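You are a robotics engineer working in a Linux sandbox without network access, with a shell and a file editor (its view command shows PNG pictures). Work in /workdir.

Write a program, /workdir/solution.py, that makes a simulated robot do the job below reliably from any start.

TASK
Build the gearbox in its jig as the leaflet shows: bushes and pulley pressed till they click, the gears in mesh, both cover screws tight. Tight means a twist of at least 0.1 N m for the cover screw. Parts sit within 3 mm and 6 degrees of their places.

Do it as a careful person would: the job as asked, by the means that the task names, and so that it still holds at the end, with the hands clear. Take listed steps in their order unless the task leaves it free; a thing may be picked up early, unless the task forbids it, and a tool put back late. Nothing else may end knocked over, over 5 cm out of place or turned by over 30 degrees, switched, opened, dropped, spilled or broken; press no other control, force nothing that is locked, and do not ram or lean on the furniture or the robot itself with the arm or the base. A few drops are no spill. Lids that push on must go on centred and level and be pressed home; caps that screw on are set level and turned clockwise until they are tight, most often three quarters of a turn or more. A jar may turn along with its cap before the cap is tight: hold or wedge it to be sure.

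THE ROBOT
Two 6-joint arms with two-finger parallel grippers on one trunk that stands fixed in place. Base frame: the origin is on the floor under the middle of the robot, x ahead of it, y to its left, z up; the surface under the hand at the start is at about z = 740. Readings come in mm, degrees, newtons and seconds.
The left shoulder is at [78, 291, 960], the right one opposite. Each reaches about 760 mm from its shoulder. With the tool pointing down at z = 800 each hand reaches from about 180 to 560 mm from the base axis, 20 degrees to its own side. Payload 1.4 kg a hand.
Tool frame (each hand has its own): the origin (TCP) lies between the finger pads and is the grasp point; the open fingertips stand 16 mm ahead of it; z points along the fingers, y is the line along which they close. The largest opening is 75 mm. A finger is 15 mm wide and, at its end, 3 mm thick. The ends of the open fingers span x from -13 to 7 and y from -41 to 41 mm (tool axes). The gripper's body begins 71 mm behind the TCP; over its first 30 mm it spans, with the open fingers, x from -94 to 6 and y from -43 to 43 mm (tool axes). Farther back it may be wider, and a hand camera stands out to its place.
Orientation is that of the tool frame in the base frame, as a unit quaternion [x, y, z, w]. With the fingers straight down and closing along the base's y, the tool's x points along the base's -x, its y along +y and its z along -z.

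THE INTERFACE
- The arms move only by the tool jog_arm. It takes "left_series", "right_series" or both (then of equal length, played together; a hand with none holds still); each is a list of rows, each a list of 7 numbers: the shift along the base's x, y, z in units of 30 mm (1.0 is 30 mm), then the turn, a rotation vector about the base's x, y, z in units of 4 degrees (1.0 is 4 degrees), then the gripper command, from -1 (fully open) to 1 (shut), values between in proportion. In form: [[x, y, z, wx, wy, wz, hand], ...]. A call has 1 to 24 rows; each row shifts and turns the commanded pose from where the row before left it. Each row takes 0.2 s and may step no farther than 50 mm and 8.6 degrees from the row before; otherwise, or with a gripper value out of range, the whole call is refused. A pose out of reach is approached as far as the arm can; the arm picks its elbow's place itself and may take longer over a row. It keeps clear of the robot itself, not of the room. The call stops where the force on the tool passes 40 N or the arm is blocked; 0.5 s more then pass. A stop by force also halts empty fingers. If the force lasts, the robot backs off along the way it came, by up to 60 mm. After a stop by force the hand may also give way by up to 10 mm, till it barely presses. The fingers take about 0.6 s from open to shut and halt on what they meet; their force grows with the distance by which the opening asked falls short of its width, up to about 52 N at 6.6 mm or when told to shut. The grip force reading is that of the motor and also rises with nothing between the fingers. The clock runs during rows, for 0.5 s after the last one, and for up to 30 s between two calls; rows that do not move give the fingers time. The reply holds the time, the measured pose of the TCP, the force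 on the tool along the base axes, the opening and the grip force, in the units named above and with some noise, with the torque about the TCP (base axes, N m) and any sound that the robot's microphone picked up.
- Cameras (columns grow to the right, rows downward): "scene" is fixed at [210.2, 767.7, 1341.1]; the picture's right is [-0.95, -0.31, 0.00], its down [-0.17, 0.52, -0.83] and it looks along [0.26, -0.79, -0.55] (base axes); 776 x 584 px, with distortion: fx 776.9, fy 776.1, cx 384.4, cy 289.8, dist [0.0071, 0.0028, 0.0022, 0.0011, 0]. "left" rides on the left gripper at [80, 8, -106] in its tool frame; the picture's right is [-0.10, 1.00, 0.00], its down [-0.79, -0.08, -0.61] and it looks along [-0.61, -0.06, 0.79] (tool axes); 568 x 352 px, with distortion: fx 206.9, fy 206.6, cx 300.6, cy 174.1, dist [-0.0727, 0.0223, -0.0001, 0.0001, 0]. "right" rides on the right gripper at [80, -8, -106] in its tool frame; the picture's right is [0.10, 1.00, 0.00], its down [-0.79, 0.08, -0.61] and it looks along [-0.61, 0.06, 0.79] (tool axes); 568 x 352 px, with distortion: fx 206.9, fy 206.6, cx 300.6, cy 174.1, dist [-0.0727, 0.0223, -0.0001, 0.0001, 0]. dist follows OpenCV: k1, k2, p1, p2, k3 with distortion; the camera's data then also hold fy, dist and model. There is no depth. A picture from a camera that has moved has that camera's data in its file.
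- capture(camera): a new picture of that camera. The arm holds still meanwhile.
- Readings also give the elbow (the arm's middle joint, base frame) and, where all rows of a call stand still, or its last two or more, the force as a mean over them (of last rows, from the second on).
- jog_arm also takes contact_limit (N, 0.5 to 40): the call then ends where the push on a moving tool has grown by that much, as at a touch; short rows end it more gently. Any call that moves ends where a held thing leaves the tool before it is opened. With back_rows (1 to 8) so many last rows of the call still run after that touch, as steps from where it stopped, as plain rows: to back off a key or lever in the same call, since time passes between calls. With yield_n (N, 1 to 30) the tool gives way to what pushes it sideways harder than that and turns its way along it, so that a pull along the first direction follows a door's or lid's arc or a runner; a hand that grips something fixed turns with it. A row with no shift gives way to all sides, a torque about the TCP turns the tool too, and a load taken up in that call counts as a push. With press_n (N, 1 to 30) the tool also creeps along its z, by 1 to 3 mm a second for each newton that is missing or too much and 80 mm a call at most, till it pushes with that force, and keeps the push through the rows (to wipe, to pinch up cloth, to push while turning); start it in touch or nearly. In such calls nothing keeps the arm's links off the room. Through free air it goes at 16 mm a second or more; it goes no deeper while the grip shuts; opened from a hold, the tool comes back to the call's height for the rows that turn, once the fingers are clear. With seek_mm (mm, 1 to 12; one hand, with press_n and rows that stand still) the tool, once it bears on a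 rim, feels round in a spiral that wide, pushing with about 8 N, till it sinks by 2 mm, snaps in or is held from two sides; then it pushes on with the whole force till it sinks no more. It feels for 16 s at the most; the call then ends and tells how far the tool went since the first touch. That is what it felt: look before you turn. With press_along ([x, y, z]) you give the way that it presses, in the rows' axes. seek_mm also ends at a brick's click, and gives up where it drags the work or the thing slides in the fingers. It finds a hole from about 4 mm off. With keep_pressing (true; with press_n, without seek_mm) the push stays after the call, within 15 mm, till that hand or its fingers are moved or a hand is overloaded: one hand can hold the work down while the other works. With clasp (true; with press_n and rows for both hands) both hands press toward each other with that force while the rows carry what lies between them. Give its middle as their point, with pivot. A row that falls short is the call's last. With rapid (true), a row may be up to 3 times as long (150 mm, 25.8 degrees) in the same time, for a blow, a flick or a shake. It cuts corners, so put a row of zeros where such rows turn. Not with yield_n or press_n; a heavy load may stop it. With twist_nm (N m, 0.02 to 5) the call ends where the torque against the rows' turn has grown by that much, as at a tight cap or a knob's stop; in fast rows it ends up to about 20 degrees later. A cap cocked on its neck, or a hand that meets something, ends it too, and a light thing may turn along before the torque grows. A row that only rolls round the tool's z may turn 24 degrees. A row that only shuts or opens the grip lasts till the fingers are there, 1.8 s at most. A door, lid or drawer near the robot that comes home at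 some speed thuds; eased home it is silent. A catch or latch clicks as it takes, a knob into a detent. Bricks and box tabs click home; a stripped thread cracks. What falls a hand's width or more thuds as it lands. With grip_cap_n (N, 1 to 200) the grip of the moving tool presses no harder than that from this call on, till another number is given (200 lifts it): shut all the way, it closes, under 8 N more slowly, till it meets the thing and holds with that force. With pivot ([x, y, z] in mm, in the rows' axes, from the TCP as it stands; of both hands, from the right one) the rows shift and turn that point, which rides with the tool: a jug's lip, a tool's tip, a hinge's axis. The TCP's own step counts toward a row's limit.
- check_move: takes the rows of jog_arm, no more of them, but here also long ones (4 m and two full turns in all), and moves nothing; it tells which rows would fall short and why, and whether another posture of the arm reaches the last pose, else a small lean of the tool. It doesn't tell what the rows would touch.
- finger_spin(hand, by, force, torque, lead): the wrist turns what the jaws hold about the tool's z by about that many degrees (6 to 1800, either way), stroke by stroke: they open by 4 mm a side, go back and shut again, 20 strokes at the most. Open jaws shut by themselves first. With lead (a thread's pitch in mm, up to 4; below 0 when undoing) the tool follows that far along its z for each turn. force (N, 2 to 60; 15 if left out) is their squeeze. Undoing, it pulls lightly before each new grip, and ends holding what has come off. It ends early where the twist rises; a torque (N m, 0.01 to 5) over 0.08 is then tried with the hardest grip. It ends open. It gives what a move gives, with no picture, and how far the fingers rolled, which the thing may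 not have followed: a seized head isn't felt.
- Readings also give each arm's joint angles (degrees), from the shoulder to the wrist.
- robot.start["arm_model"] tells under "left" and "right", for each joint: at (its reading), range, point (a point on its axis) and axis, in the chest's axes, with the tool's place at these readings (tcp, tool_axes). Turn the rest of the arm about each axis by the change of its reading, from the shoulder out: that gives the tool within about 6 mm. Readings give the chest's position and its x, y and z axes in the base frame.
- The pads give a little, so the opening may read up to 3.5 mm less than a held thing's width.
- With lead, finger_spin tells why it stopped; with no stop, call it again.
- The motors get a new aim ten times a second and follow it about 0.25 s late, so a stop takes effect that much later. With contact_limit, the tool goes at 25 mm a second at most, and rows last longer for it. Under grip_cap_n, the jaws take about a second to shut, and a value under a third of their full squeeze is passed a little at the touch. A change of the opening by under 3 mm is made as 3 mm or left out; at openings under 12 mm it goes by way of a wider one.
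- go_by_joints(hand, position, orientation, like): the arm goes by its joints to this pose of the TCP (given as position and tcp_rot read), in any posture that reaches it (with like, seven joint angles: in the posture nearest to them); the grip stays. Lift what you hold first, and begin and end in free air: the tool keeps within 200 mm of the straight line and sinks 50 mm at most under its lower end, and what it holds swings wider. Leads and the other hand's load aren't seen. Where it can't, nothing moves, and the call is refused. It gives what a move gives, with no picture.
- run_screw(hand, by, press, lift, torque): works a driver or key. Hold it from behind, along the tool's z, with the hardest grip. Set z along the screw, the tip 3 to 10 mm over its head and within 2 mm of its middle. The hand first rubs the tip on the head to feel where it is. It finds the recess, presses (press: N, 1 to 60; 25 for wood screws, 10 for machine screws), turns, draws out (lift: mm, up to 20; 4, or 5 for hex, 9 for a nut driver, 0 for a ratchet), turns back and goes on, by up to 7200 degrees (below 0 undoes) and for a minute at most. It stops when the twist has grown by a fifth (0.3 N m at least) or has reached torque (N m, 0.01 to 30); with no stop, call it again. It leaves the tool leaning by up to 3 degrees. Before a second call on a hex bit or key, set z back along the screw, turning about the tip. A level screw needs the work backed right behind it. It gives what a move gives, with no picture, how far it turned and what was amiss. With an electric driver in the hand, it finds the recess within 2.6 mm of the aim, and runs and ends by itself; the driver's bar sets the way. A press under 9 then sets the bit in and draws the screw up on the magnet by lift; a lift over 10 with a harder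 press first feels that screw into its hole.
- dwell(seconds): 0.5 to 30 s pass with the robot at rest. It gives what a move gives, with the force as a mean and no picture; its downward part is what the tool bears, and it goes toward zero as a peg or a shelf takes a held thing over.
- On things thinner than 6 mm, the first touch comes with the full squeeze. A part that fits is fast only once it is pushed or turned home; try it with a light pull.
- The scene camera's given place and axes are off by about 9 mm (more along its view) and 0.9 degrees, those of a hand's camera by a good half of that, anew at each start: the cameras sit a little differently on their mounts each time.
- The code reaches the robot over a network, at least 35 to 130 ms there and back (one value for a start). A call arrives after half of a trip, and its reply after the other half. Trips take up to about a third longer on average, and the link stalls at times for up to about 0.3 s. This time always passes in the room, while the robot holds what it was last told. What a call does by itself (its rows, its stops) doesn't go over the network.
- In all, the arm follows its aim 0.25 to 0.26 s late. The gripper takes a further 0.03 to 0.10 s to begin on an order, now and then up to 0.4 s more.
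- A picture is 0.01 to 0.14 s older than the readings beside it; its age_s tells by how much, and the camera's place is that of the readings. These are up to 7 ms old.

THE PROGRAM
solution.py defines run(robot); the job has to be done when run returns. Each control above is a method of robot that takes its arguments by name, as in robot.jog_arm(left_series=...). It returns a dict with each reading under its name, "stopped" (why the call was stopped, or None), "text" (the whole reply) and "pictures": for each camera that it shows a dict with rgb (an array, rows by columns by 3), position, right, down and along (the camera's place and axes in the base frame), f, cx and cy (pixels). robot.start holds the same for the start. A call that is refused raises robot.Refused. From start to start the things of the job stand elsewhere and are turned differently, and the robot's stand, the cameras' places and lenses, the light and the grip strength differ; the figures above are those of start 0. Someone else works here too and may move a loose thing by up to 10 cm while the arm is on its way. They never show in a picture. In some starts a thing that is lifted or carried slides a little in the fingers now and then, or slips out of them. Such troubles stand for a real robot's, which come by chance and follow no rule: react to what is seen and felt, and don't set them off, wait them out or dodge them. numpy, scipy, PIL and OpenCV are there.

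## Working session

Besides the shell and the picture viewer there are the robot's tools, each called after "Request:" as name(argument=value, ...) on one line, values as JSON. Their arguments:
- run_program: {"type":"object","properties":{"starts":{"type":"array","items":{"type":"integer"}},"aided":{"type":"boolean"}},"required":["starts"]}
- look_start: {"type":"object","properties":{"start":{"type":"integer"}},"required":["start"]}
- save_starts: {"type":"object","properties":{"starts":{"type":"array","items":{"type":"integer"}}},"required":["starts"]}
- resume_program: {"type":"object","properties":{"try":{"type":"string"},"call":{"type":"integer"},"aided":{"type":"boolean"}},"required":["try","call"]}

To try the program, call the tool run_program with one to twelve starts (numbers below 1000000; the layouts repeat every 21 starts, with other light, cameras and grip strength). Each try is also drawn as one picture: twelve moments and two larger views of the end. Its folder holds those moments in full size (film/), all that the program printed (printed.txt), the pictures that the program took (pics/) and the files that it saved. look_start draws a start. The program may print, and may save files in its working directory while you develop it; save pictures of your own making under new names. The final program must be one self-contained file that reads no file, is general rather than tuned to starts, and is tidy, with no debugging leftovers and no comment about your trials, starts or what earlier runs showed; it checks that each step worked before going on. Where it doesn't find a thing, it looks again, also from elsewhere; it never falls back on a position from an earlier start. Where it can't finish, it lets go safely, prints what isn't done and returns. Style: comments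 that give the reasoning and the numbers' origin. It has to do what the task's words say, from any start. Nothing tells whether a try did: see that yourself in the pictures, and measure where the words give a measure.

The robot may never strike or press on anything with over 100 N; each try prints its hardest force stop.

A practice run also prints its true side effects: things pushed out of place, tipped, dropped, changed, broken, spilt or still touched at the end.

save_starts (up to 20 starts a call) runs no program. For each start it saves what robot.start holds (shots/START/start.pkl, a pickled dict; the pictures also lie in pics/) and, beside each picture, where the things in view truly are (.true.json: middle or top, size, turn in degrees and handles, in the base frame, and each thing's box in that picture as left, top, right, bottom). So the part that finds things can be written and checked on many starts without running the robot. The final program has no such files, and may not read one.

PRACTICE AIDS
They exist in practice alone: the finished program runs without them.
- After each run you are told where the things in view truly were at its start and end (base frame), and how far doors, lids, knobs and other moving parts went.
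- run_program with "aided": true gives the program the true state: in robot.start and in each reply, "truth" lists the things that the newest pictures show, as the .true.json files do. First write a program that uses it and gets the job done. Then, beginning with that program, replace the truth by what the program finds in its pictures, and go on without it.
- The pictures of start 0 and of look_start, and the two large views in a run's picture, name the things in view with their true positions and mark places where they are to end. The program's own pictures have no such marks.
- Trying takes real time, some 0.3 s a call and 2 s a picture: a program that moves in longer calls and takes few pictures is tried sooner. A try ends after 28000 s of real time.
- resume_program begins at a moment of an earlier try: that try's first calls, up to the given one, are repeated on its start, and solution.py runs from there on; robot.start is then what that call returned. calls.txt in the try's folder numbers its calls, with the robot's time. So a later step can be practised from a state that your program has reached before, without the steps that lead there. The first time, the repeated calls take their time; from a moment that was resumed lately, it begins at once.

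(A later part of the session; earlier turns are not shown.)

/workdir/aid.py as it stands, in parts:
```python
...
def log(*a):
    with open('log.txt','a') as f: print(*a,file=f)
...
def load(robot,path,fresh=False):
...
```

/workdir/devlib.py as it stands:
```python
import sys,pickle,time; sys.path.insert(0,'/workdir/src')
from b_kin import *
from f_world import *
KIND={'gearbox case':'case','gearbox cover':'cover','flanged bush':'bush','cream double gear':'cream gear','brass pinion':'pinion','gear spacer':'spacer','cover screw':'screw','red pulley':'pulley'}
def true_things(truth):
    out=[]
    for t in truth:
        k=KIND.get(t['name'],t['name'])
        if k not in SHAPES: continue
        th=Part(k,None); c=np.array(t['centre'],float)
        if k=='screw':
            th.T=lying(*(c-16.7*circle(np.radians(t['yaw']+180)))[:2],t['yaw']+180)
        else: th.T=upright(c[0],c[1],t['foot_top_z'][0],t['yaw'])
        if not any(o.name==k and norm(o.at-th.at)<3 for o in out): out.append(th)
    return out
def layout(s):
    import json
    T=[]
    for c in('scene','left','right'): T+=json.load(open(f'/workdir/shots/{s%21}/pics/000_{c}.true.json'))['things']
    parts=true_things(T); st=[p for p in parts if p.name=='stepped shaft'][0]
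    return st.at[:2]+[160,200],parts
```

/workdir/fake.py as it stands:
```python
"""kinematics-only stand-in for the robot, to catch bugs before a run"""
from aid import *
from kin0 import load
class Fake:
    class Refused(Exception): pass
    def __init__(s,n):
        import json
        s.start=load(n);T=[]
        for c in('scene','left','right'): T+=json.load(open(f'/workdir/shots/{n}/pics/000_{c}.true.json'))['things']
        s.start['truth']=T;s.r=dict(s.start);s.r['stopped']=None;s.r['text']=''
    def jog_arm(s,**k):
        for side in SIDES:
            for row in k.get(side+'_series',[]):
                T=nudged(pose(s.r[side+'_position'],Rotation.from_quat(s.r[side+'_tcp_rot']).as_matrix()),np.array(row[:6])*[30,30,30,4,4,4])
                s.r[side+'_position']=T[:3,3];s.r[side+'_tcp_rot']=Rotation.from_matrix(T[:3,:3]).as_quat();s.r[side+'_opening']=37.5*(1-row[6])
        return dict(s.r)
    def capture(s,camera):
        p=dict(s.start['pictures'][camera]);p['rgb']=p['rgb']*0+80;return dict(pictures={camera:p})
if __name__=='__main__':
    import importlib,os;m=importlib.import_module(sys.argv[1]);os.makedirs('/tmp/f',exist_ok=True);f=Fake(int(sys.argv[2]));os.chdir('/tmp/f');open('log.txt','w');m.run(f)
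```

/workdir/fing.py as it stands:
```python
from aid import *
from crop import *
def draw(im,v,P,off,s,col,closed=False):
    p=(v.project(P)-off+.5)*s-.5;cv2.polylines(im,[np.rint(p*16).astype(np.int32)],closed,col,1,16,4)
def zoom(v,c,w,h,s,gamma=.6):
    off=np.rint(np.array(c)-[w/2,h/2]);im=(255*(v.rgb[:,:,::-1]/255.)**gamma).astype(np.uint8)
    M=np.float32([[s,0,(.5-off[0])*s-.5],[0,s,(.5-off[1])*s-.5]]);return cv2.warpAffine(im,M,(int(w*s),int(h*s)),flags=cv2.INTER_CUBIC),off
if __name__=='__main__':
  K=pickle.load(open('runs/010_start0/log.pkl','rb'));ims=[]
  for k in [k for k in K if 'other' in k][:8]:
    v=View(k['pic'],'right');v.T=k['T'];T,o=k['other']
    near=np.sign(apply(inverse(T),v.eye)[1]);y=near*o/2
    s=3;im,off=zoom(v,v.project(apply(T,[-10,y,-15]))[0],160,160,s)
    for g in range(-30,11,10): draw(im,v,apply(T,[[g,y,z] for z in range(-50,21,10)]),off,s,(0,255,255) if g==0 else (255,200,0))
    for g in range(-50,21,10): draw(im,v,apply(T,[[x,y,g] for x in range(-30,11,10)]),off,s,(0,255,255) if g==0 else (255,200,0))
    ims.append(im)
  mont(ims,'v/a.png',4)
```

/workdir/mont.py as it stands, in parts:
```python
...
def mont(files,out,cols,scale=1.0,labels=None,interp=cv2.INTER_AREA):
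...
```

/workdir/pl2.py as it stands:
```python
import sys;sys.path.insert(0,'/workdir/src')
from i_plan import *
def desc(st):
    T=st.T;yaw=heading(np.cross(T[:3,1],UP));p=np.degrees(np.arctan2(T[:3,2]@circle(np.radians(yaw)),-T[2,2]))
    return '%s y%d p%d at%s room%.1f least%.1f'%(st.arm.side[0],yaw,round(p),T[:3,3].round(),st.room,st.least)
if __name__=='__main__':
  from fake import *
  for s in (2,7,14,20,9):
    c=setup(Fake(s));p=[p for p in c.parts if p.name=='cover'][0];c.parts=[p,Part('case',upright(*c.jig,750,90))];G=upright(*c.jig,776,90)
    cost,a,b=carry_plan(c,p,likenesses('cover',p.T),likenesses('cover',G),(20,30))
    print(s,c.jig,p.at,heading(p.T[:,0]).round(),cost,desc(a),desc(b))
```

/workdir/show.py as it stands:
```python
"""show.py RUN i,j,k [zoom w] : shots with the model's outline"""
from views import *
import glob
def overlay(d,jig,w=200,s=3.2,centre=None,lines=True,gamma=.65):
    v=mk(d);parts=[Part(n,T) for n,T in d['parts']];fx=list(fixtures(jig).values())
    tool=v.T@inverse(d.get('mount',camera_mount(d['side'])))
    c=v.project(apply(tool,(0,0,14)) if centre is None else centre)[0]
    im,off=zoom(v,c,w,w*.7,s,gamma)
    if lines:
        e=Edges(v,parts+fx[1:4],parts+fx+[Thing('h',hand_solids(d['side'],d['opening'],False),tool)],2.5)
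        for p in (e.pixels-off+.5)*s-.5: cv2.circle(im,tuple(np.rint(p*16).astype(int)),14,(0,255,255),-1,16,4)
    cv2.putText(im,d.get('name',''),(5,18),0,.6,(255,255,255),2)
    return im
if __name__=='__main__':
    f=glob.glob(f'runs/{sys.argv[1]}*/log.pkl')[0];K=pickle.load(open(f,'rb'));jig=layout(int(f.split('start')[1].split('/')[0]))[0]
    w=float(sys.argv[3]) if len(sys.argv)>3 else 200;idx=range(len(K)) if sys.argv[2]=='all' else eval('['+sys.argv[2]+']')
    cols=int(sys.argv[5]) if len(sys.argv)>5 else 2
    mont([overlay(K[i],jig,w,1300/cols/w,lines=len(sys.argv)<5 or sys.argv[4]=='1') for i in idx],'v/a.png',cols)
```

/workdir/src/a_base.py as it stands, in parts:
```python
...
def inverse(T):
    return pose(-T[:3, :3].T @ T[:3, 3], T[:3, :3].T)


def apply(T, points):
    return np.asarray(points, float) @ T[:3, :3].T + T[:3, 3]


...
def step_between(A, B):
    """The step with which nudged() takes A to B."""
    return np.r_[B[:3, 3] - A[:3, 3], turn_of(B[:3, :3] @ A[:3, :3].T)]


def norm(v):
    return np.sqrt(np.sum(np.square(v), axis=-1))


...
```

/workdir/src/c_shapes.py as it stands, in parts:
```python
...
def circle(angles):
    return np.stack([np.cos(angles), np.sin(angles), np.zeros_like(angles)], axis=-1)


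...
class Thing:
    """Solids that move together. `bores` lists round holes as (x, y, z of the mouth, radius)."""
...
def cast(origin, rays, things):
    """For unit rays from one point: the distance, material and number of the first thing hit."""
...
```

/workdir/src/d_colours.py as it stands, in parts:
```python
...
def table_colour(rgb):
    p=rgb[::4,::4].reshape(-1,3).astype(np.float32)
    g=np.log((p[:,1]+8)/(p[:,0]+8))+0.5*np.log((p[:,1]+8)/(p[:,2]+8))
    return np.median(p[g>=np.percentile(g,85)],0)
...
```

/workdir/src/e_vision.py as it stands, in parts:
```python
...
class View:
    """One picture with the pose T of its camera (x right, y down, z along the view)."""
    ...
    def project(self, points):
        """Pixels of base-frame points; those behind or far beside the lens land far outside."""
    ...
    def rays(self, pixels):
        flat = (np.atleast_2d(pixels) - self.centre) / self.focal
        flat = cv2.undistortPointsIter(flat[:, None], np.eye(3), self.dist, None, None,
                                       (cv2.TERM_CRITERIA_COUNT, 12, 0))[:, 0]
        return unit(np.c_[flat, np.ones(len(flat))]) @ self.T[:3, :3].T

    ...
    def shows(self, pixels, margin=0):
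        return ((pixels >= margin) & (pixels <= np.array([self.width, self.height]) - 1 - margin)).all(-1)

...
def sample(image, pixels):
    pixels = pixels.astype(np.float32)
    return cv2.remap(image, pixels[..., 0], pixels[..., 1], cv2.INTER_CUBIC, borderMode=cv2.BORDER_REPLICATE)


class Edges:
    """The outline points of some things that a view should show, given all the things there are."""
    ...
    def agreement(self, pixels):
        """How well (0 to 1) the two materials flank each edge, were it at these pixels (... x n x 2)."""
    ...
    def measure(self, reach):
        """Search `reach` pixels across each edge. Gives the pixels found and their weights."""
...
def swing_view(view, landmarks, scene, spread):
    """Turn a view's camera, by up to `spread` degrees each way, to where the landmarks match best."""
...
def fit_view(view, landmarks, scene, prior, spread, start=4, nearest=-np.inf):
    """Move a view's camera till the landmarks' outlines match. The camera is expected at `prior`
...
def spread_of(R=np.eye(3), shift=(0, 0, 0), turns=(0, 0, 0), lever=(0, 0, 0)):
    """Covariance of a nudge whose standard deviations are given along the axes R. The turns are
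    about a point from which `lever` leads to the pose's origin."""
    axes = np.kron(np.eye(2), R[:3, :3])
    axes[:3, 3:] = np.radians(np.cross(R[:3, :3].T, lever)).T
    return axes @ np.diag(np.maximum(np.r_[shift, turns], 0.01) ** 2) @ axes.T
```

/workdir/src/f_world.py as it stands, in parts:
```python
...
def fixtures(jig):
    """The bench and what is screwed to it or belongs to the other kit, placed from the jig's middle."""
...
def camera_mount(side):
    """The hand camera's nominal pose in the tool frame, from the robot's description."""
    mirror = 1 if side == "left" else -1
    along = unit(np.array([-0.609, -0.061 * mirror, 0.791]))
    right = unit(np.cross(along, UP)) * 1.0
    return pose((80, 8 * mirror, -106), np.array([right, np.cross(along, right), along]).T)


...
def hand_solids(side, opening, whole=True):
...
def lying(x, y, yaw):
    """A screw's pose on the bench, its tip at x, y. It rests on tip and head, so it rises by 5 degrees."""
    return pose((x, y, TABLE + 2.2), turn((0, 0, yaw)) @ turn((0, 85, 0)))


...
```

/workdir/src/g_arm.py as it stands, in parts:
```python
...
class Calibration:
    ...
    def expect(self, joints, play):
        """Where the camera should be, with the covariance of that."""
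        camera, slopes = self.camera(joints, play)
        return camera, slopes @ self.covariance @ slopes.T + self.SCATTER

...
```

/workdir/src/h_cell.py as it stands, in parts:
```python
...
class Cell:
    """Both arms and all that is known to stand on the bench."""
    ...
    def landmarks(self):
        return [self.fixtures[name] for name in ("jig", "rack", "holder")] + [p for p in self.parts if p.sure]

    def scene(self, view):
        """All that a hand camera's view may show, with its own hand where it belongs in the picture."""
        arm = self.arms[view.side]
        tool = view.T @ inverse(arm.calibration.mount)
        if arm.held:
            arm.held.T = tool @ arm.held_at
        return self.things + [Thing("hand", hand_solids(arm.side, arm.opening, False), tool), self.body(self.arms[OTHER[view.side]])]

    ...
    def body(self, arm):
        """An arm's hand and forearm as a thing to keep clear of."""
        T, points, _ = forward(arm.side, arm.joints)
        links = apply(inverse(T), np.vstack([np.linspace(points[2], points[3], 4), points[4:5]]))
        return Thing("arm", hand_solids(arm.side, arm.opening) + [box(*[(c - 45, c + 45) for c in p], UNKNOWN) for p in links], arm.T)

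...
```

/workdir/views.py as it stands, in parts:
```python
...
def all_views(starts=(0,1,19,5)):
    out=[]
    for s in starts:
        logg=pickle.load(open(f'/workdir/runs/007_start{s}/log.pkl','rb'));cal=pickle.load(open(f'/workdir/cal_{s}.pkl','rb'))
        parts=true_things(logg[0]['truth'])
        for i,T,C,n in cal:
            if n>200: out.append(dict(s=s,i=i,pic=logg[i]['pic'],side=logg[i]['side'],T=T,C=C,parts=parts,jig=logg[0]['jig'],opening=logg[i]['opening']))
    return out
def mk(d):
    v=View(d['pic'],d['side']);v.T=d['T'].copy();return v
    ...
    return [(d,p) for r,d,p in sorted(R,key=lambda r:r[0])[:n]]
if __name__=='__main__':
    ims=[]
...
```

View /workdir/v/a.png

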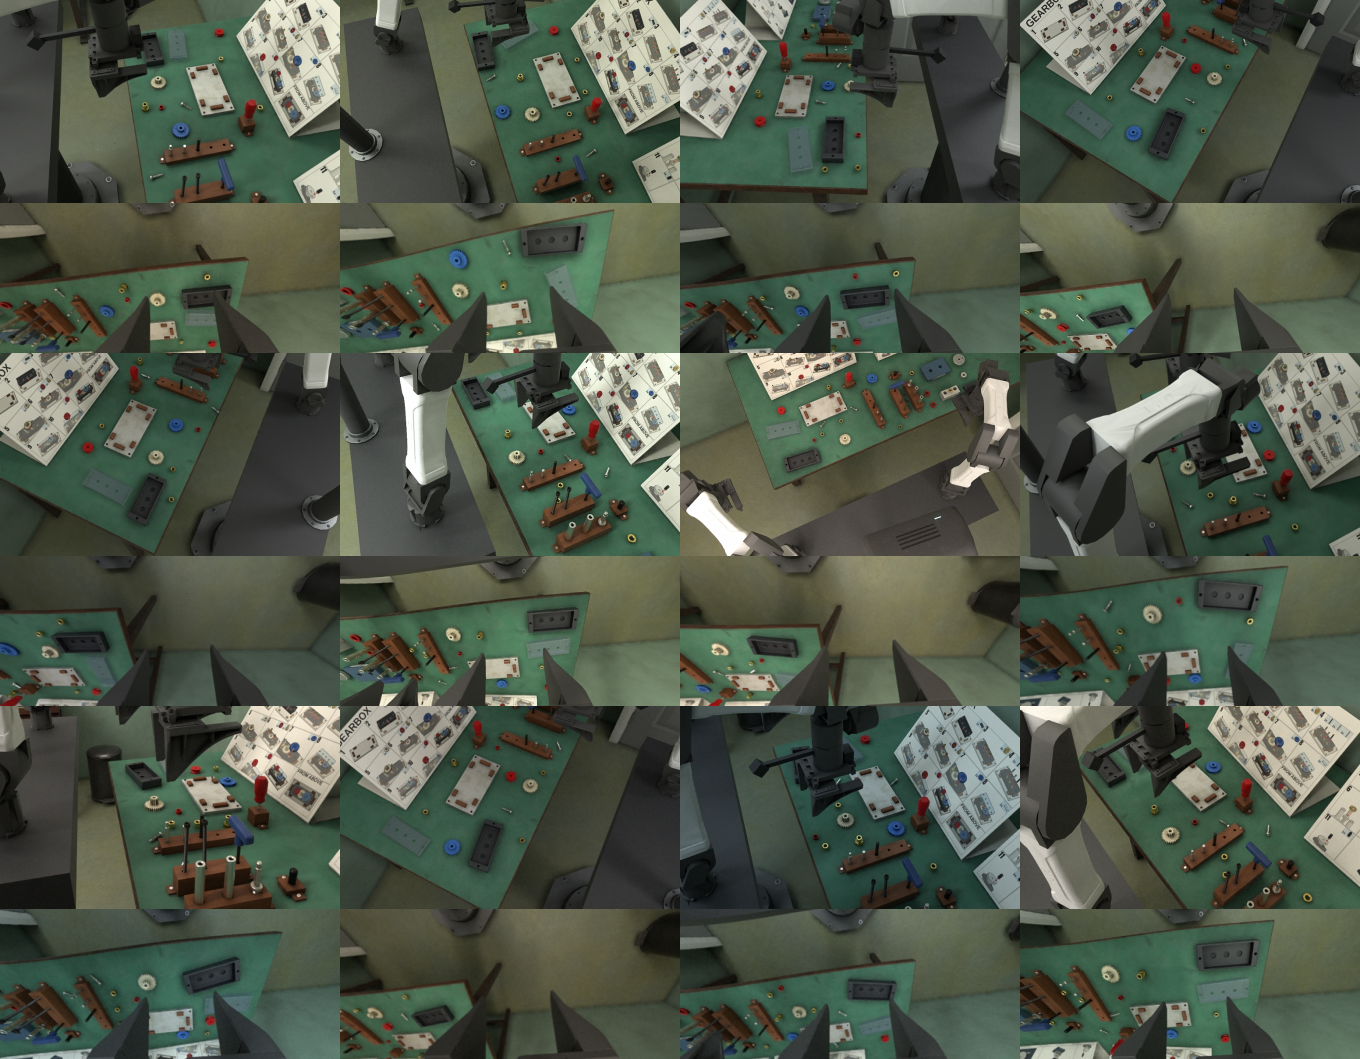

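```bash
cd /workdir && cat > data0.py <<'E'
"""fit camera poses of the saved starts' pictures -> startviews.pkl"""
from fake import *
out=[]
for s in range(40):
    f=Fake(s);jig,parts=layout(s);c=Cell(f);c.fixtures=fixtures(jig);c.parts=parts
    for p in parts: p.sure=p.name not in('cover','screw','black shaft')
    for cam in('scene','left','right'):
        v=View(f.start['pictures'][cam],cam)
        if cam=='scene':
            sc=lambda:c.things+[c.body(a) for a in c.arms.values()];prior=v.T.copy();spread=spread_of(shift=(9,9,9),turns=(1,1,1));swing_view(v,c.landmarks(),sc(),2.5)
        else:
            a=c.arms[cam];prior,spread=a.calibration.expect(a.joints,a.play);v.T=prior.copy();sc=lambda:c.scene(v);swing_view(v,c.landmarks(),sc(),9)
        _,_,m,e=fit_view(v,c.landmarks(),sc,prior,spread,7)
        print(s,cam,m,e,step_between(prior,v.T),flush=True)
        if m>40 and m>.45*e: out.append(dict(s=s,side=cam,pic=f.start['pictures'][cam],T=v.T,jig=jig,parts=parts,opening=75,extra=sc()[len(c.things):]))
pickle.dump(out,open('startviews.pkl','wb'));print(len(out))
E
time python data0.py | awk '{printf "%s | ", $0; if (NR%3==0) print ""}' | cut -c1-230 | tail -42
```

```text
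0 scene 937 1132 [ 3.94 -3.46 -2.24  1.09 -1.1   0.42] | 0 left 454 618 [10.53 -0.59  1.36 -0.28  3.25  2.36] | 0 right 484 671 [-4.47  0.25  7.59  2.04 -0.28 -0.24] | 
1 scene 797 1100 [ 0.55  2.8  -0.57 -0.18  0.14 -0.82] | 1 left 295 478 [  5.96 -12.67  -5.    -0.13  -0.04   5.46] | 1 right 241 413 [13.48  3.54 10.49  1.1   3.47  0.91] | 
2 scene 681 1065 [-0.56  2.02 -1.18  0.72  0.69  0.16] | 2 left 419 547 [ 2.71 -1.66 -1.4   1.12 -0.6   0.25] | 2 right 414 591 [ 2.95  5.24 -2.52 -0.34 -1.43 -2.26] | 
3 scene 708 1092 [ 3.57  1.04 -6.23  0.27  0.49  0.08] | 3 left 399 643 [10.48 11.78  5.79  0.12  1.73 -4.53] | 3 right 239 331 [11.54  2.15 -8.2  -0.75  0.43 -3.24] | 
4 scene 690 1011 [-3.08 -1.2  -6.37  0.18  0.15 -0.28] | 4 left 643 837 [-1.97 -8.6  -2.94  0.87 -1.87  1.45] | 4 right 245 385 [12.24  0.49  3.21 -0.06  1.77  1.26] | 
5 scene 1050 1214 [ 5.9  -2.12  1.68 -0.14 -0.26 -0.55] | 5 left 403 605 [ 2.44  5.46  6.24  1.13  0.42 -0.22] | 5 right 483 744 [-3.7   8.78  4.62 -1.55 -2.51  1.7 ] | 
6 scene 808 1013 [ -1.93 -10.04   0.81  -0.69  -0.55  -0.31] | 6 left 456 629 [-5.73 -1.69  2.81  0.83 -0.28 -0.07] | 6 right 353 608 [  0.1  -11.15   9.24   1.39   3.07   1.16] | 
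7 scene 807 965 [-2.74 -8.17 -7.75 -0.31 -0.04 -0.32] | 7 left 433 557 [-0.63 -0.82 -2.57 -1.59 -1.79 -1.39] | 7 right 414 605 [ 1.13 -5.15 10.22 -0.46  0.66  3.35] | 
8 scene 818 1134 [-7.96  0.56 12.81 -0.41  0.06  0.37] | 8 left 315 511 [-6.19 -8.42  2.19  1.88  0.87  1.19] | 8 right 398 693 [ 0.71 -0.61 -1.92  1.06 -3.42 -1.69] | 
9 scene 1015 1232 [-5.89 -0.66 -1.31  0.63 -0.55  0.32] | 9 left 474 593 [-0.46  9.09  0.13  0.8   0.56 -2.19] | 9 right 316 465 [12.7   8.   -8.2   2.97  2.29 -1.17] | 
10 scene 793 1104 [ 4.58  8.47  1.63  1.55  0.18 -0.38] | 10 left 305 501 [ 9.54  0.13  4.96 -1.39  2.08 -1.01] | 10 right 359 518 [15.84 -8.5  -5.91 -2.43  5.21  0.81] | 
11 scene 819 1024 [-3.24  4.13  4.41 -0.06 -0.13  0.14] | 11 left 276 436 [ 4.8  -1.48  2.58  1.06 -0.95  1.39] | 11 right 440 730 [ 3.79  2.12  2.88  0.82 -1.48  0.97] | 
12 scene 792 1028 [ 0.7  -0.07 -9.41 -0.98  0.42 -0.08] | 12 left 281 437 [ 5.82  9.72 -2.95  2.13  1.12 -1.41] | 12 right 457 627 [-0.48 -7.48  3.69  1.32 -0.14  3.38] | 
13 scene 752 1087 [-1.61 -7.14 -4.75 -0.06 -0.25 -0.45] | 13 left 310 503 [-5.19 -4.89  1.08  0.04 -1.78  5.01] | 13 right 462 658 [ 8.64  3.08 -4.04 -4.99  1.39  1.21] | 
14 scene 620 1034 [ 4.28  2.46 -2.3   0.11 -1.13  0.43] | 14 left 449 555 [ 3.65 -1.32  5.44  2.3   2.66 -0.64] | 14 right 294 461 [11.48  3.25  2.11  1.36  1.11  1.79] | 
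15 scene 1057 1215 [ 2.91 -7.97 -1.95 -0.23 -0.33  0.57] | 15 left 521 723 [-7.86  0.79 -9.51 -1.62 -4.41 -1.46] | 15 right 352 489 [-2.4   3.09 14.82  0.36  2.01  0.73] | 
16 scene 733 1037 [ -8.   -13.58  17.64  -0.1    0.68  -0.07] | 16 left 257 423 [ 9.06 -1.54  3.57 -0.05  2.54 -0.18] | 16 right 196 298 [11.34 15.5   7.91 -0.19  4.55 -0.72] | 
17 scene 567 732 [ -0.13 -14.39  11.77  -1.06   0.28   0.93] | 17 left 426 626 [-3.24 10.29 13.07  0.64  1.4   0.7 ] | 17 right 541 777 [ -8.68   2.41 -10.6    0.63  -2.48  -0.7 ] | 
18 scene 808 1066 [-9.53 10.11  9.19  0.06 -0.74 -0.47] | 18 left 412 548 [ 9.48 -2.5  -0.07 -2.34  2.24  0.71] | 18 right 447 631 [-0.7   2.53  5.35  3.76 -0.19 -3.35] | 
19 scene 590 814 [-1.43 -1.76 13.78 -0.34 -0.5  -0.28] | 19 left 515 750 [ 9.67  8.24  3.74  1.22  3.34 -1.84] | 19 right 491 752 [ 8.22 -2.74  2.8  -1.15 -0.1   0.47] | 
20 scene 589 849 [-5.39 -0.46 -3.06 -0.07 -0.57  0.08] | 20 left 277 537 [ 3.72  1.6  -1.16 -1.51 -0.77 -1.41] | 20 right 301 408 [-5.06  1.79  1.19 -2.26 -1.63  0.32] | 
21 scene 855 1068 [  2.03  12.22 -15.84   0.93  -0.04  -0.05] | 21 left 434 604 [-0.73  5.78 12.99 -0.18  3.04  2.56] | 21 right 439 664 [  5.03   0.09 -11.     1.84   0.06  -0.65] | 
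22 scene 644 891 [-0.35  7.25 -3.06  0.41 -0.34  0.35] | 22 left 318 474 [ 6.99 -7.97  1.47  0.09  0.06  6.  ] | 22 right 232 364 [8.58 7.21 2.38 0.55 3.58 1.4 ] | 
23 scene 697 1099 [-2.67 -6.13 -5.72 -0.35  0.82  0.62] | 23 left 237 454 [ 4.94 -4.7   0.32  1.04  0.51  0.75] | 23 right 268 444 [ 4.58  4.85  0.18 -2.1  -0.51 -1.88] | 
24 scene 1041 1187 [10.04  2.12  3.24  0.35  0.43 -0.33] | 24 left 408 615 [ 2.69 10.49  1.46  0.15  1.29 -5.18] | 24 right 375 594 [ 4.41 -0.28  6.25 -1.15 -1.15 -3.81] | 
25 scene 669 912 [-9.52 -5.19  2.65 -0.3  -0.76  0.27] | 25 left 568 779 [ 6.54 -6.   -8.73  1.61 -1.76  1.58] | 25 right 270 390 [ 4.7   4.35 10.15 -0.14  3.03  1.38] | 
26 scene 358 652 [-3.79  5.21  8.6   0.68 -0.75  0.6 ] | 26 left 452 704 [-3.16  6.31  3.64  1.18 -0.04  0.6 ] | 26 right 510 711 [ 2.48  7.12 -3.27 -1.38 -3.34  2.22] | 
27 scene 1023 1183 [  1.44 -11.54  -7.     0.13  -0.24   0.43] | 27 left 414 719 [ 8.7  -0.26 -5.69  0.99 -0.55 -0.23] | 27 right 346 609 [ 3.31 -5.18  6.8   0.55  2.31  1.7 ] | 
28 scene 671 879 [-6.38 10.75  5.4   0.51  0.44  0.39] | 28 left 395 542 [ 0.41  1.79 -7.66 -1.83 -1.65 -1.15] | 28 right 395 632 [ 6.87 -1.3  -9.37 -0.76  0.36  3.06] | 
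29 scene 875 1085 [ 7.75 -6.16 -2.15 -0.14  0.62  0.55] | 29 left 469 664 [11.05 -0.29  0.95  2.25 -0.49  0.7 ] | 29 right 419 654 [-7.06  1.78 -2.19  0.97 -3.18 -1.28] | 
30 scene 459 612 [-11.51   6.5   13.11  -1.7    0.28  -0.69] | 30 left 466 610 [ 5.48  3.03  0.86  0.8   0.65 -2.34] | 30 right 457 667 [16.05 -7.76  2.82 -0.37  3.64 -1.29] | 
31 scene 796 1119 [-10.67   0.72  -6.05   0.7   -0.69   0.03] | 31 left 237 525 [13.01  5.95  4.55 -1.73  1.62 -0.82] | 31 right 390 543 [ 8.88  7.04  3.26 -1.89  5.45  1.53] | 
32 scene 702 1072 [7.64 5.55 4.73 0.1  0.02 0.07] | 32 left 329 475 [-6.73  1.86  5.67  1.29 -0.48  0.95] | 32 right 341 497 [-4.47 -3.53 -6.41 -0.68 -2.1   0.36] | 
33 scene 553 803 [ 3.04  0.58 21.75 -0.18  0.1   0.26] | 33 left 522 692 [-7.75  4.02 11.    2.03  0.33 -1.28] | 33 right 425 640 [ 2.51 -8.14  1.36  1.37 -0.81  3.66] | 
34 scene 830 1104 [ 2.78 -2.13 -7.93  0.87  0.45  0.12] | 34 left 342 512 [ 2.35 -9.01  5.56  0.   -0.66  4.9 ] | 34 right 444 622 [-0.66  0.4  10.28 -4.9   1.49  1.91] | 
35 scene 666 978 [-3.82 -5.16 -0.94  0.01 -0.08 -0.63] | 35 left 417 587 [ 6.8   9.64 10.06  2.82  2.12 -0.64] | 35 right 422 638 [ 1.56 -5.64 -1.04 -0.88  1.41  1.43] | 
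36 scene 822 1007 [-1.64 -3.79  9.07 -0.45  1.74  0.54] | 36 left 426 627 [-5.73  2.47 -0.25 -3.02 -4.15 -1.12] | 36 right 288 472 [ 6.75  8.61  1.74 -0.    2.21  0.22] | 
37 scene 583 865 [-1.9  -0.55 -1.41 -0.79  0.29  0.83] | 37 left 268 421 [ 2.31 -7.88  8.43  1.11  3.12  0.73] | 37 right 423 587 [ 3.83  4.67  6.26 -3.89  2.05 -0.56] | 
38 scene 506 759 [-2.76 -2.75 -6.22  0.14  0.03 -0.39] | 38 left 502 762 [ 0.81  6.51 10.53  0.04  1.35  1.02] | 38 right 396 683 [ 8.75 -0.48 -7.97  2.52 -1.99 -0.24] | 
39 scene 889 1054 [-9.01 -2.83 -0.76  0.26  0.02 -0.56] | 39 left 307 513 [ 6.6  -0.16  1.61 -1.79  2.27  0.9 ] | 39 right 517 672 [ 3.85  6.04 -2.02  3.16 -0.51 -3.21] | 
120 | 
real	1m29.914s
user	1m27.641s
sys	0m1.852s
```

```bash
cd /workdir && cat > data1.py <<'E'
"""label maps for known views -> labels.pkl"""
from views import *
import aid
aid.log=lambda *a:None
D=pickle.load(open('startviews.pkl','rb'));V=all_views()
for d in V:
    d['extra']=[Thing('hand',hand_solids(d['side'],d['opening'],False),d['T']@inverse(camera_mount(d['side'])))];d['close']=True
D+=V
# screws' directions from all views of a start
groups={}
for d in D: groups.setdefault((d['s'],d.get('close',False)),[]).append(d)
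for key,ds in groups.items():
    vs=[mk(d) for d in ds];fx=list(fixtures(ds[0]['jig']).values());parts=ds[0]['parts']
    for p in parts:
        if p.name!='screw': continue
        m=apply(p.T,p.middle);best=None
        near=sorted(zip(vs,ds),key=lambda a:norm(a[0].eye-m) if a[0].shows(a[0].project(m),10)[0] else 1e9)[:6]
        for yaw in range(0,360,8):
            p.T=lying(*(m-16.7*circle(np.radians(yaw)))[:2],yaw);sc=0
            for v,d in near:
                px=v.project(apply(p.T,[(0,0,z) for z in range(2,33,2)]+[(x,y,31.5) for x in(-3,3) for y in(-3,3)]))
                if v.shows(px,2).all():
                    c=sample(v.rgb.astype(np.float32),px[None])[0];sc+=np.log((c[:,0]+8)/(c[:,1]+8)).clip(-.6,0).sum()
            if best is None or sc>best[0]: best=sc,p.T
        p.T=best[1]
    for v,d in zip(vs,ds):
        d['parts']=parts
        px=np.stack(np.meshgrid(np.arange(v.width),np.arange(v.height)),-1).reshape(-1,2).astype(float)
        th=fx+parts+d['extra'];depth,mat,own=cast(v.eye,v.rays(px),th)
        d['mat']=mat.reshape(v.height,v.width).astype(np.uint8);d['own']=own.reshape(v.height,v.width).astype(np.int8);d['names']=[t.name for t in th]
pickle.dump(D,open('labels.pkl','wb'));print(len(D))
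E
time python data1.py; ls -la labels.pkl
```

```text
336
-rw-r--r-- 1 agent agent 398979354 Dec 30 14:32 labels.pkl
real	2m24.786s
user	3m22.384s
sys	0m3.291s
```

```bash
cd /workdir && cat > data2.py <<'E'
from views import *
D=pickle.load(open('labels.pkl','rb'))
NAMES='GREEN WHITE BROWN BLACK BRASS RED BLUE CREAM STEEL GLASS'.split()
def mask(d,k,e=3): return cv2.erode((d['mat']==k).astype(np.uint8),np.ones((e,e),np.uint8))>0
if __name__=='__main__':
  def ch(c): c=np.log(np.array(c)+8.);return np.array([c[0]-c[1],c[2]-c[1],c.mean()])
  for d in D[:30:2]+[d for d in D if d['s']==1 and d.get('close') and d['side']=='left'][:16]:
    rgb=d['pic']['rgb'];g=rgb[mask(d,GREEN,9)];w=rgb[mask(d,WHITE,5)]
    G=np.log(g+8.);G=np.c_[G[:,0]-G[:,1],G[:,2]-G[:,1],G.mean(1)]
    print(d['s'],d['side'],'%.2f'%(len(g)/rgb[...,0].size),np.median(g,0),ch(np.median(g,0)),'est-true',ch(table_colour(rgb))-ch(np.median(g,0)),'iqr',np.subtract(*np.percentile(G,[84,16],axis=0))/2,'white',ch(np.median(w,0))-ch(np.median(g,0)) if len(w) else '')
E
python data2.py
```

```text
0 scene 0.18 [58. 94. 70.] [-0.44 -0.27  4.39] est-true [-0.02 -0.01 -0.01] iqr [0.03 0.01 0.09] white [0.42 0.15 0.61]
0 right 0.12 [67. 99. 71.] [-0.36 -0.3   4.45] est-true [-0.02 -0.   -0.04] iqr [0.02 0.01 0.1 ] white [0.41 0.15 0.68]
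1 left 0.05 [ 72. 106.  79.] [-0.35 -0.27  4.53] est-true [ 0.08  0.02 -0.03] iqr [0.04 0.02 0.1 ] white [0.4  0.14 0.6 ]
2 scene 0.16 [65. 99. 77.] [-0.38 -0.23  4.47] est-true [-0.01  0.   -0.  ] iqr [0.03 0.01 0.09] white [0.37 0.13 0.78]
2 right 0.10 [62. 97. 75.] [-0.41 -0.24  4.44] est-true [-0.03  0.   -0.04] iqr [0.03 0.01 0.12] white [0.39 0.14 0.72]
3 left 0.14 [ 73. 113.  84.] [-0.4  -0.27  4.57] est-true [-0.01  0.01 -0.02] iqr [0.03 0.01 0.12] white [0.41 0.15 0.67]
4 scene 0.18 [50. 77. 59.] [-0.38 -0.24  4.24] est-true [-0.   -0.01 -0.05] iqr [0.19 0.04 0.14] white [0.41 0.14 0.78]
4 right 0.15 [60. 90. 68.] [-0.37 -0.25  4.38] est-true [-0.02 -0.01 -0.05] iqr [0.04 0.02 0.08] white [0.41 0.14 0.75]
5 left 0.10 [ 71. 105.  83.] [-0.36 -0.22  4.54] est-true [-0.    0.   -0.04] iqr [0.03 0.02 0.14] white [0.4  0.14 0.73]
6 scene 0.13 [50. 81. 67.] [-0.43 -0.17  4.29] est-true [-0.01 -0.02 -0.03] iqr [0.03 0.01 0.16] white [0.39 0.12 0.79]
6 right 0.12 [56. 93. 78.] [-0.46 -0.16  4.41] est-true [-0.03  0.01 -0.03] iqr [0.03 0.02 0.16] white [0.4  0.13 0.76]
7 left 0.08 [60. 94. 75.] [-0.41 -0.21  4.42] est-true [ 0.01  0.   -0.05] iqr [0.03 0.01 0.1 ] white [0.39 0.13 0.63]
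8 scene 0.20 [49. 79. 61.] [-0.42 -0.23  4.25] est-true [-0.03 -0.   -0.07] iqr [0.03 0.01 0.11] white [0.41 0.14 0.68]
8 right 0.17 [56. 87. 67.] [-0.39 -0.24  4.34] est-true [-0.03 -0.01 -0.12] iqr [0.03 0.01 0.13] white [0.39 0.14 0.79]
9 left 0.12 [66. 99. 79.] [-0.37 -0.21  4.48] est-true [ 0.    0.01 -0.03] iqr [0.03 0.01 0.07] white [0.41 0.14 0.67]
1 left 0.24 [65. 96. 72.] [-0.35 -0.26  4.44] est-true [-0.04 -0.02 -0.04] iqr [0.04 0.02 0.11] white [0.4  0.13 0.65]
1 left 0.20 [63. 94. 70.] [-0.36 -0.27  4.41] est-true [-0.03 -0.01 -0.01] iqr [0.03 0.02 0.09] white [0.41 0.13 0.56]
1 left 0.19 [59. 88. 66.] [-0.36 -0.26  4.36] est-true [-0.02 -0.01 -0.03] iqr [0.04 0.02 0.11] white [0.4  0.12 0.65]
1 left 0.23 [64. 95. 72.] [-0.36 -0.25  4.43] est-true [-0.02 -0.01 -0.03] iqr [0.04 0.02 0.1 ] white [0.41 0.12 0.7 ]
1 left 0.23 [59. 88. 66.] [-0.36 -0.26  4.36] est-true [-0.02 -0.01 -0.03] iqr [0.04 0.02 0.1 ] white [0.41 0.13 0.71]
1 left 0.11 [63. 92. 68.] [-0.34 -0.27  4.4 ] est-true [-0.   -0.   -0.01] iqr [0.03 0.02 0.1 ] white [0.38 0.13 0.58]
1 left 0.21 [64. 95. 71.] [-0.36 -0.27  4.43] est-true [-0.01 -0.01 -0.02] iqr [0.03 0.02 0.12] white [0.4  0.13 0.58]
1 left 0.14 [ 71. 104.  78.] [-0.35 -0.26  4.51] est-true [-0.01 -0.01 -0.01] iqr [0.03 0.02 0.08] white [0.4  0.13 0.59]
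1 left 0.18 [65. 97. 72.] [-0.36 -0.27  4.44] est-true [-0.01 -0.01 -0.02] iqr [0.03 0.02 0.1 ] white [0.41 0.14 0.57]
1 left 0.19 [ 70. 105.  78.] [-0.37 -0.27  4.51] est-true [-0.01 -0.01 -0.02] iqr [0.03 0.02 0.1 ] white [0.41 0.14 0.56]
1 left 0.16 [ 73. 108.  80.] [-0.36 -0.28  4.54] est-true [-0.   -0.   -0.01] iqr [0.03 0.02 0.06] white [0.41 0.14 0.6 ]
1 left 0.29 [64. 96. 71.] [-0.37 -0.27  4.43] est-true [-0.03 -0.   -0.02] iqr [0.03 0.02 0.1 ] white [0.41 0.14 0.55]
1 left 0.13 [ 75. 109.  81.] [-0.34 -0.27  4.56] est-true [-0. -0.  0.] iqr [0.03 0.02 0.12] white [0.39 0.14 0.6 ]
1 left 0.19 [60. 89. 67.] [-0.36 -0.26  4.37] est-true [-0.02 -0.   -0.02] iqr [0.04 0.02 0.11] white [0.41 0.12 0.62]
1 left 0.19 [ 68. 101.  76.] [-0.36 -0.26  4.48] est-true [-0.02 -0.   -0.02] iqr [0.04 0.02 0.1 ] white [0.41 0.12 0.62]
1 left 0.15 [64. 95. 70.] [-0.36 -0.28  4.42] est-true [-0.    0.01 -0.01] iqr [0.04 0.02 0.08] white [0.4  0.14 0.62]
```

```bash
cd /workdir && cat > data3.py <<'E'
from data2 import *
def shades(rgb):
    logs=np.log(rgb+np.float32(8))
    return np.stack([logs[...,0]-logs[...,1],logs[...,2]-logs[...,1],logs.mean(-1)],-1)
def bench_shade(f):
    some=cv2.blur(f,(3,3))[::3,::3].reshape(-1,3)
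    some=some[(np.abs(some[:,:2]-(-.4,-.23))<(.17,.17)).all(1)]
    middle=np.median(some[some[:,0]<=np.percentile(some[:,0],30)],0)
    for _ in range(4): middle=np.median(some[(np.abs(some-middle)<(.06,.05,.5)).all(1)],0)
    return middle
rng=np.random.default_rng(0);S={};E=[]
for d in D:
    rgb=d['pic']['rgb'];f=shades(rgb);g=f[mask(d,GREEN,9)];t=bench_shade(f)
    if len(g)>500: E.append(np.r_[t-np.median(g,0),np.median(g,0)])
    f=f-t
    for k in range(10):
        m=mask(d,k,3 if k!=GREEN else 5)
        if d['side']=='scene' and k in(GREEN,WHITE,BROWN): continue
        groups=[(NAMES[k],m)]
        if k==STEEL:
            sc=np.isin(d['own'],[i for i,n in enumerate(d['names']) if n=='screw']);groups=[('STEEL',m&~sc),('SCREW',(d['mat']==k)&sc&(m if d.get('close') else False))]
        for name,m in groups:
            x=f[m]
            if len(x): S.setdefault(name,[]).append(x[rng.permutation(len(x))[:150]])
E=np.array(E);print(np.percentile(E,[0,2,16,50,84,98,100],axis=0))
S={k:np.vstack(v) for k,v in S.items()};print({k:len(v) for k,v in S.items()});pickle.dump(S,open('samples.pkl','wb'))
ims=[]
for k,x in S.items():
    row=[]
    for a,b,ra,rb in((0,1,(-.5,2),(-1.2,1.2)),(0,2,(-.5,2),(-1.5,1.3))):
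        h=np.histogram2d(x[:,b],x[:,a],(110,110),(rb,ra))[0][::-1];im=cv2.applyColorMap((255*(h/h.max())**.35).astype(np.uint8),cv2.COLORMAP_INFERNO);im=cv2.resize(im,None,fx=2,fy=2,interpolation=0)
        cv2.drawMarker(im,(int(-ra[0]/(ra[1]-ra[0])*220),int(rb[1]/(rb[1]-rb[0])*220)),(0,255,0),0,8);cv2.putText(im,k,(100,15),0,.5,(255,255,255));cv2.rectangle(im,(0,0),(219,219),(90,90,90));row.append(im)
    ims.append(np.hstack(row))
mont(ims,'v/a.png',3)
E
python data3.py
```

```text
[[-0.01 -0.01 -0.12 -0.49 -0.3   4.11]
 [-0.01 -0.   -0.08 -0.45 -0.3   4.19]
 [-0.   -0.   -0.04 -0.41 -0.27  4.3 ]
 [ 0.   -0.   -0.01 -0.38 -0.23  4.39]
 [ 0.    0.   -0.   -0.35 -0.22  4.49]
 [ 0.    0.    0.01 -0.32 -0.18  4.61]
 [ 0.01  0.    0.03 -0.26 -0.13  4.71]]
{'BLACK': 47671, 'BRASS': 45101, 'RED': 42422, 'BLUE': 38275, 'CREAM': 42843, 'STEEL': 22353, 'GLASS': 43668, 'GREEN': 44400, 'WHITE': 44400, 'BROWN': 44386, 'SCREW': 19040}
```

View /workdir/v/a.png

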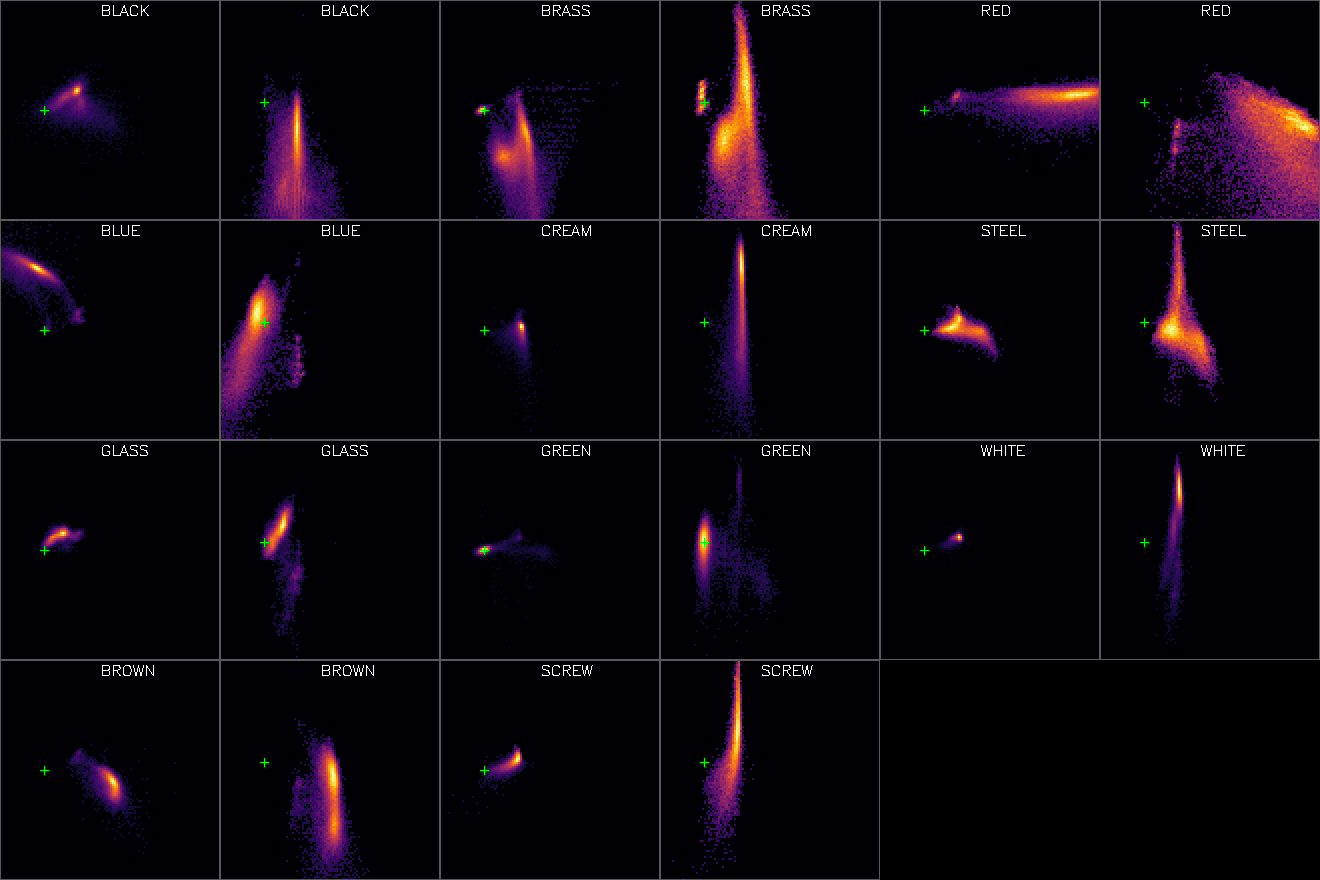

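```bash
cd /workdir && cat > data4.py <<'E'
import pickle,numpy as np
S=pickle.load(open('samples.pkl','rb'));S['STEEL']=np.vstack([S['STEEL'][::2],S.pop('SCREW')])
rng=np.random.default_rng(1)
for name,K in(('GREEN',1),('WHITE',2),('BROWN',1),('BLACK',2),('BRASS',3),('RED',2),('BLUE',2),('CREAM',2),('STEEL',3),('GLASS',2)):
    x=S[name]
    if name!='GREEN': x=x[(np.abs(x[:,0])>.07)|(np.abs(x[:,1])>.05)]
    x=x[rng.permutation(len(x))[:12000]];best=None
    for t in range(6):
        mu=x[rng.integers(len(x),size=K)];sd=np.ones((K,3))*x.std(0);w=np.ones(K)/K
        for it in range(50):
            d=(((x[:,None]-mu)/sd)**2).sum(-1);p=w/sd.prod(1)*(1+d/4)**-3.5;r=p/p.sum(1,keepdims=True);u=r*7/(4+d)
            mu=(u.T@x)/u.sum(0)[:,None];sd=np.sqrt(np.einsum('nk,nkj->kj',u,(x[:,None]-mu)**2)/r.sum(0)[:,None]+np.array([.02,.02,.05])**2);w=r.mean(0)
        ll=np.log(p.sum(1)).mean()
        if best is None or ll>best[0]: best=ll,mu,sd,w
    print(name,[(tuple(m.round(2).tolist()),tuple(s.round(2).tolist()),round(float(w),2)) for m,s,w in zip(*best[1:])])
E
python data4.py
```

```text
GREEN [((0.0, 0.0, 0.0), (0.04, 0.03, 0.14), 1.0)]
WHITE [((0.34, 0.12, 0.04), (0.04, 0.04, 0.28), 0.11), ((0.4, 0.14, 0.66), (0.03, 0.03, 0.14), 0.89)]
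BROWN [((0.78, -0.15, -0.35), (0.05, 0.07, 0.29), 1.0)]
BLACK [((0.37, 0.21, -0.43), (0.04, 0.04, 0.27), 0.57), ((0.3, 0.09, -1.06), (0.12, 0.09, 0.3), 0.43)]
BRASS [((0.3, -0.52, -0.45), (0.11, 0.1, 0.21), 0.5), ((0.46, -0.26, 0.29), (0.05, 0.11, 0.28), 0.38), ((0.53, -1.0, -1.12), (0.12, 0.24, 0.3), 0.13)]
RED [((1.6, 0.16, -0.3), (0.25, 0.05, 0.21), 0.73), ((1.91, 0.09, -1.16), (0.34, 0.11, 0.29), 0.27)]
BLUE [((-0.07, 0.66, 0.09), (0.06, 0.04, 0.16), 0.74), ((-0.26, 0.73, -0.58), (0.13, 0.1, 0.26), 0.26)]
CREAM [((0.43, 0.04, 0.66), (0.03, 0.03, 0.2), 0.72), ((0.42, -0.05, -0.11), (0.04, 0.06, 0.28), 0.28)]
STEEL [((0.59, -0.03, -0.3), (0.09, 0.05, 0.13), 0.11), ((0.31, 0.04, -0.11), (0.07, 0.04, 0.17), 0.39), ((0.38, 0.12, 0.45), (0.03, 0.04, 0.27), 0.5)]
GLASS [((0.21, 0.18, 0.21), (0.04, 0.03, 0.11), 0.69), ((0.1, 0.13, 0.01), (0.04, 0.04, 0.1), 0.31)]
```

```bash
cd /workdir && cp src/d_colours.py old_colours.py && cat > src/d_colours.py <<'E'
from c_shapes import *
# ---------------------------------------------------------------- colours

# A shade is log(red / green), log(blue / green) and the log of the brightness, each less that of the
# bench in the same picture, which takes out light and colour cast. For each material: the middles and
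# spreads of its shades, measured in pictures. Metal mirrors what is near it, and the cover shows what is under it.
SHADES = {
    GREEN: [((0, 0, 0), (0.045, 0.035, 0.2))],
    WHITE: [((0.4, 0.14, 0.66), (0.04, 0.035, 0.16)), ((0.35, 0.12, 0.1), (0.04, 0.04, 0.28))],
    BROWN: [((0.78, -0.15, -0.35), (0.08, 0.08, 0.3))],
    BLACK: [((0.37, 0.21, -0.43), (0.05, 0.04, 0.27)), ((0.3, 0.09, -1.06), (0.12, 0.09, 0.3))],
    BRASS: [((0.3, -0.52, -0.45), (0.11, 0.1, 0.21)), ((0.46, -0.26, 0.29), (0.06, 0.11, 0.28)), ((0.53, -1, -1.12), (0.12, 0.24, 0.3))],
    RED: [((1.6, 0.16, -0.3), (0.28, 0.07, 0.25)), ((1.91, 0.09, -1.16), (0.34, 0.11, 0.29))],
    BLUE: [((-0.07, 0.66, 0.09), (0.08, 0.08, 0.2)), ((-0.26, 0.73, -0.58), (0.13, 0.1, 0.26))],
    CREAM: [((0.43, 0.04, 0.66), (0.04, 0.03, 0.2)), ((0.42, -0.05, -0.11), (0.05, 0.06, 0.28))],
    STEEL: [((0.38, 0.12, 0.45), (0.04, 0.04, 0.27)), ((0.29, 0.04, -0.11), (0.07, 0.04, 0.2)), ((0.59, -0.03, -0.3), (0.09, 0.05, 0.13))],
    GLASS: [((0.21, 0.18, 0.21), (0.04, 0.03, 0.13)), ((0.11, 0.13, 0.01), (0.035, 0.03, 0.12)), ((0.32, 0.25, 0.1), (0.04, 0.03, 0.2))],
}


def bench_shade(shades):
    """The commonest of a picture's clearly green shades; the walls are a much paler green."""
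    some = cv2.blur(shades, (3, 3))[::3, ::3].reshape(-1, 3)
    usual = np.array([-0.38, -0.23, 4.4])
    some = np.vstack([some[(np.abs(some - usual) < (0.19, 0.17, 1.5)).all(1)], usual])
    middle = np.median(some[some[:, 0] <= np.percentile(some[:, 0], 30)], axis=0)
    for _ in range(4):
        middle = np.median(np.vstack([some[(np.abs(some - middle) < (0.06, 0.05, 0.5)).all(1)], middle]), axis=0)
    return middle.astype(np.float32)


def classify(rgb):
    """A picture's colours evened out for finding edges, and how well (0 to 1) each material suits each pixel."""
    logs = np.log(rgb + np.float32(8))                                      # the offset calms the grain in the dark
    shades = np.dstack([logs[..., 0] - logs[..., 1], logs[..., 2] - logs[..., 1], logs.mean(2)])
    bench = bench_shade(shades)
    planes = cv2.split(shades - bench)
    likely = np.zeros((UNKNOWN + 1, *rgb.shape[:2]), np.float32)
    for material, clusters in SHADES.items():
        for middle, spread in clusters:
            far = sum(((plane - m) / s) ** 2 for plane, m, s in zip(planes, middle, spread))
            likely[material] = np.maximum(likely[material], 1 / (1 + far / 10))
    likely = (likely / likely.max(0)) ** 3
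    colour = np.sqrt(rgb / np.exp(bench[2]), dtype=np.float32)
    return 2 * colour - colour.mean(2, keepdims=True), np.moveaxis(likely, 0, 2)
E
cat > cmpcol.py <<'E'
from show import *
import e_vision,d_colours,old_colours
D=pickle.load(open('startviews.pkl','rb'))[::7];V=all_views()[::9]
for mod in(old_colours,d_colours):
    e_vision.classify=mod.classify;R=[];t=time.process_time();P={}
    for d in D+V:
        v=mk(d);fx=fixtures(d['jig']);sc=list(fx.values())+[p for p in d['parts'] if p.name!='screw']+(d.get('extra') or [Thing('hand',hand_solids(d['side'],d['opening'],False),d['T']@inverse(camera_mount(d['side'])))])
        for th in sc:
            if th.name in('hand','arm','other kit','leaflets','driver','bench'): continue
            e=Edges(v,[th],sc)
            if len(e)>10:
                f,w=e.measure(2.5);m=np.sum((f-e.pixels)*e.normals,1);P.setdefault(th.name,[]).append([np.mean((w>0)&(abs(m)<1)),e.agreement(e.pixels).mean(),e.agreement(e.pixels+[9,7]).mean()])
    print(mod.__name__,time.process_time()-t);print({k:np.median(v,0).round(2).tolist() for k,v in P.items()})
E
python cmpcol.py; python - <<'E'
from show import *
K=pickle.load(open('runs/022_start0/log.pkl','rb'))+pickle.load(open('runs/020_start0/log.pkl','rb'))[7:]
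pal=np.array([(0,120,0),(255,255,255),(30,70,130),(40,40,40),(0,190,230),(0,0,255),(255,0,0),(170,240,255),(170,170,170),(255,220,100),(255,0,255)],np.uint8)
ims=[]
for i in(0,2,4,6):
    v=mk(K[i]);ims+=[(255*(v.rgb[:,:,::-1]/255.)**.7).astype(np.uint8),pal[v.likely.argmax(2)]]
mont(ims,'v/a.png',2,.9)
E
```

```text
old_colours 12.315519495
{'jig': [0.71, 0.36, 0.05], 'rack': [0.88, 0.45, 0.05], 'holder': [0.84, 0.57, 0.06], 'case': [0.64, 0.3, 0.15], 'stepped shaft': [0.64, 0.59, 0.09], 'short shaft': [0.63, 0.61, 0.09], 'black shaft': [0.84, 0.3, 0.05], 'pinion': [0.82, 0.93, 0.08], 'cream gear': [0.52, 0.59, 0.11], 'spacer': [0.88, 0.81, 0.01], 'blue gear': [0.68, 0.96, 0.14], 'cover': [0.34, 0.37, 0.27], 'bush': [0.75, 0.92, 0.06], 'pulley': [0.73, 0.68, 0.01]}
d_colours 3.8515246439999995
{'jig': [0.87, 0.8, 0.06], 'rack': [0.9, 0.78, 0.05], 'holder': [0.87, 0.81, 0.03], 'case': [0.88, 0.8, 0.11], 'stepped shaft': [0.7, 0.7, 0.17], 'short shaft': [0.78, 0.72, 0.12], 'black shaft': [0.87, 0.71, 0.14], 'pinion': [0.87, 0.89, 0.06], 'cream gear': [0.64, 0.89, 0.08], 'spacer': [0.91, 0.78, 0.05], 'blue gear': [0.72, 0.86, 0.1], 'cover': [0.7, 0.8, 0.12], 'bush': [0.74, 0.87, 0.05], 'pulley': [0.75, 0.53, 0.05]}
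```

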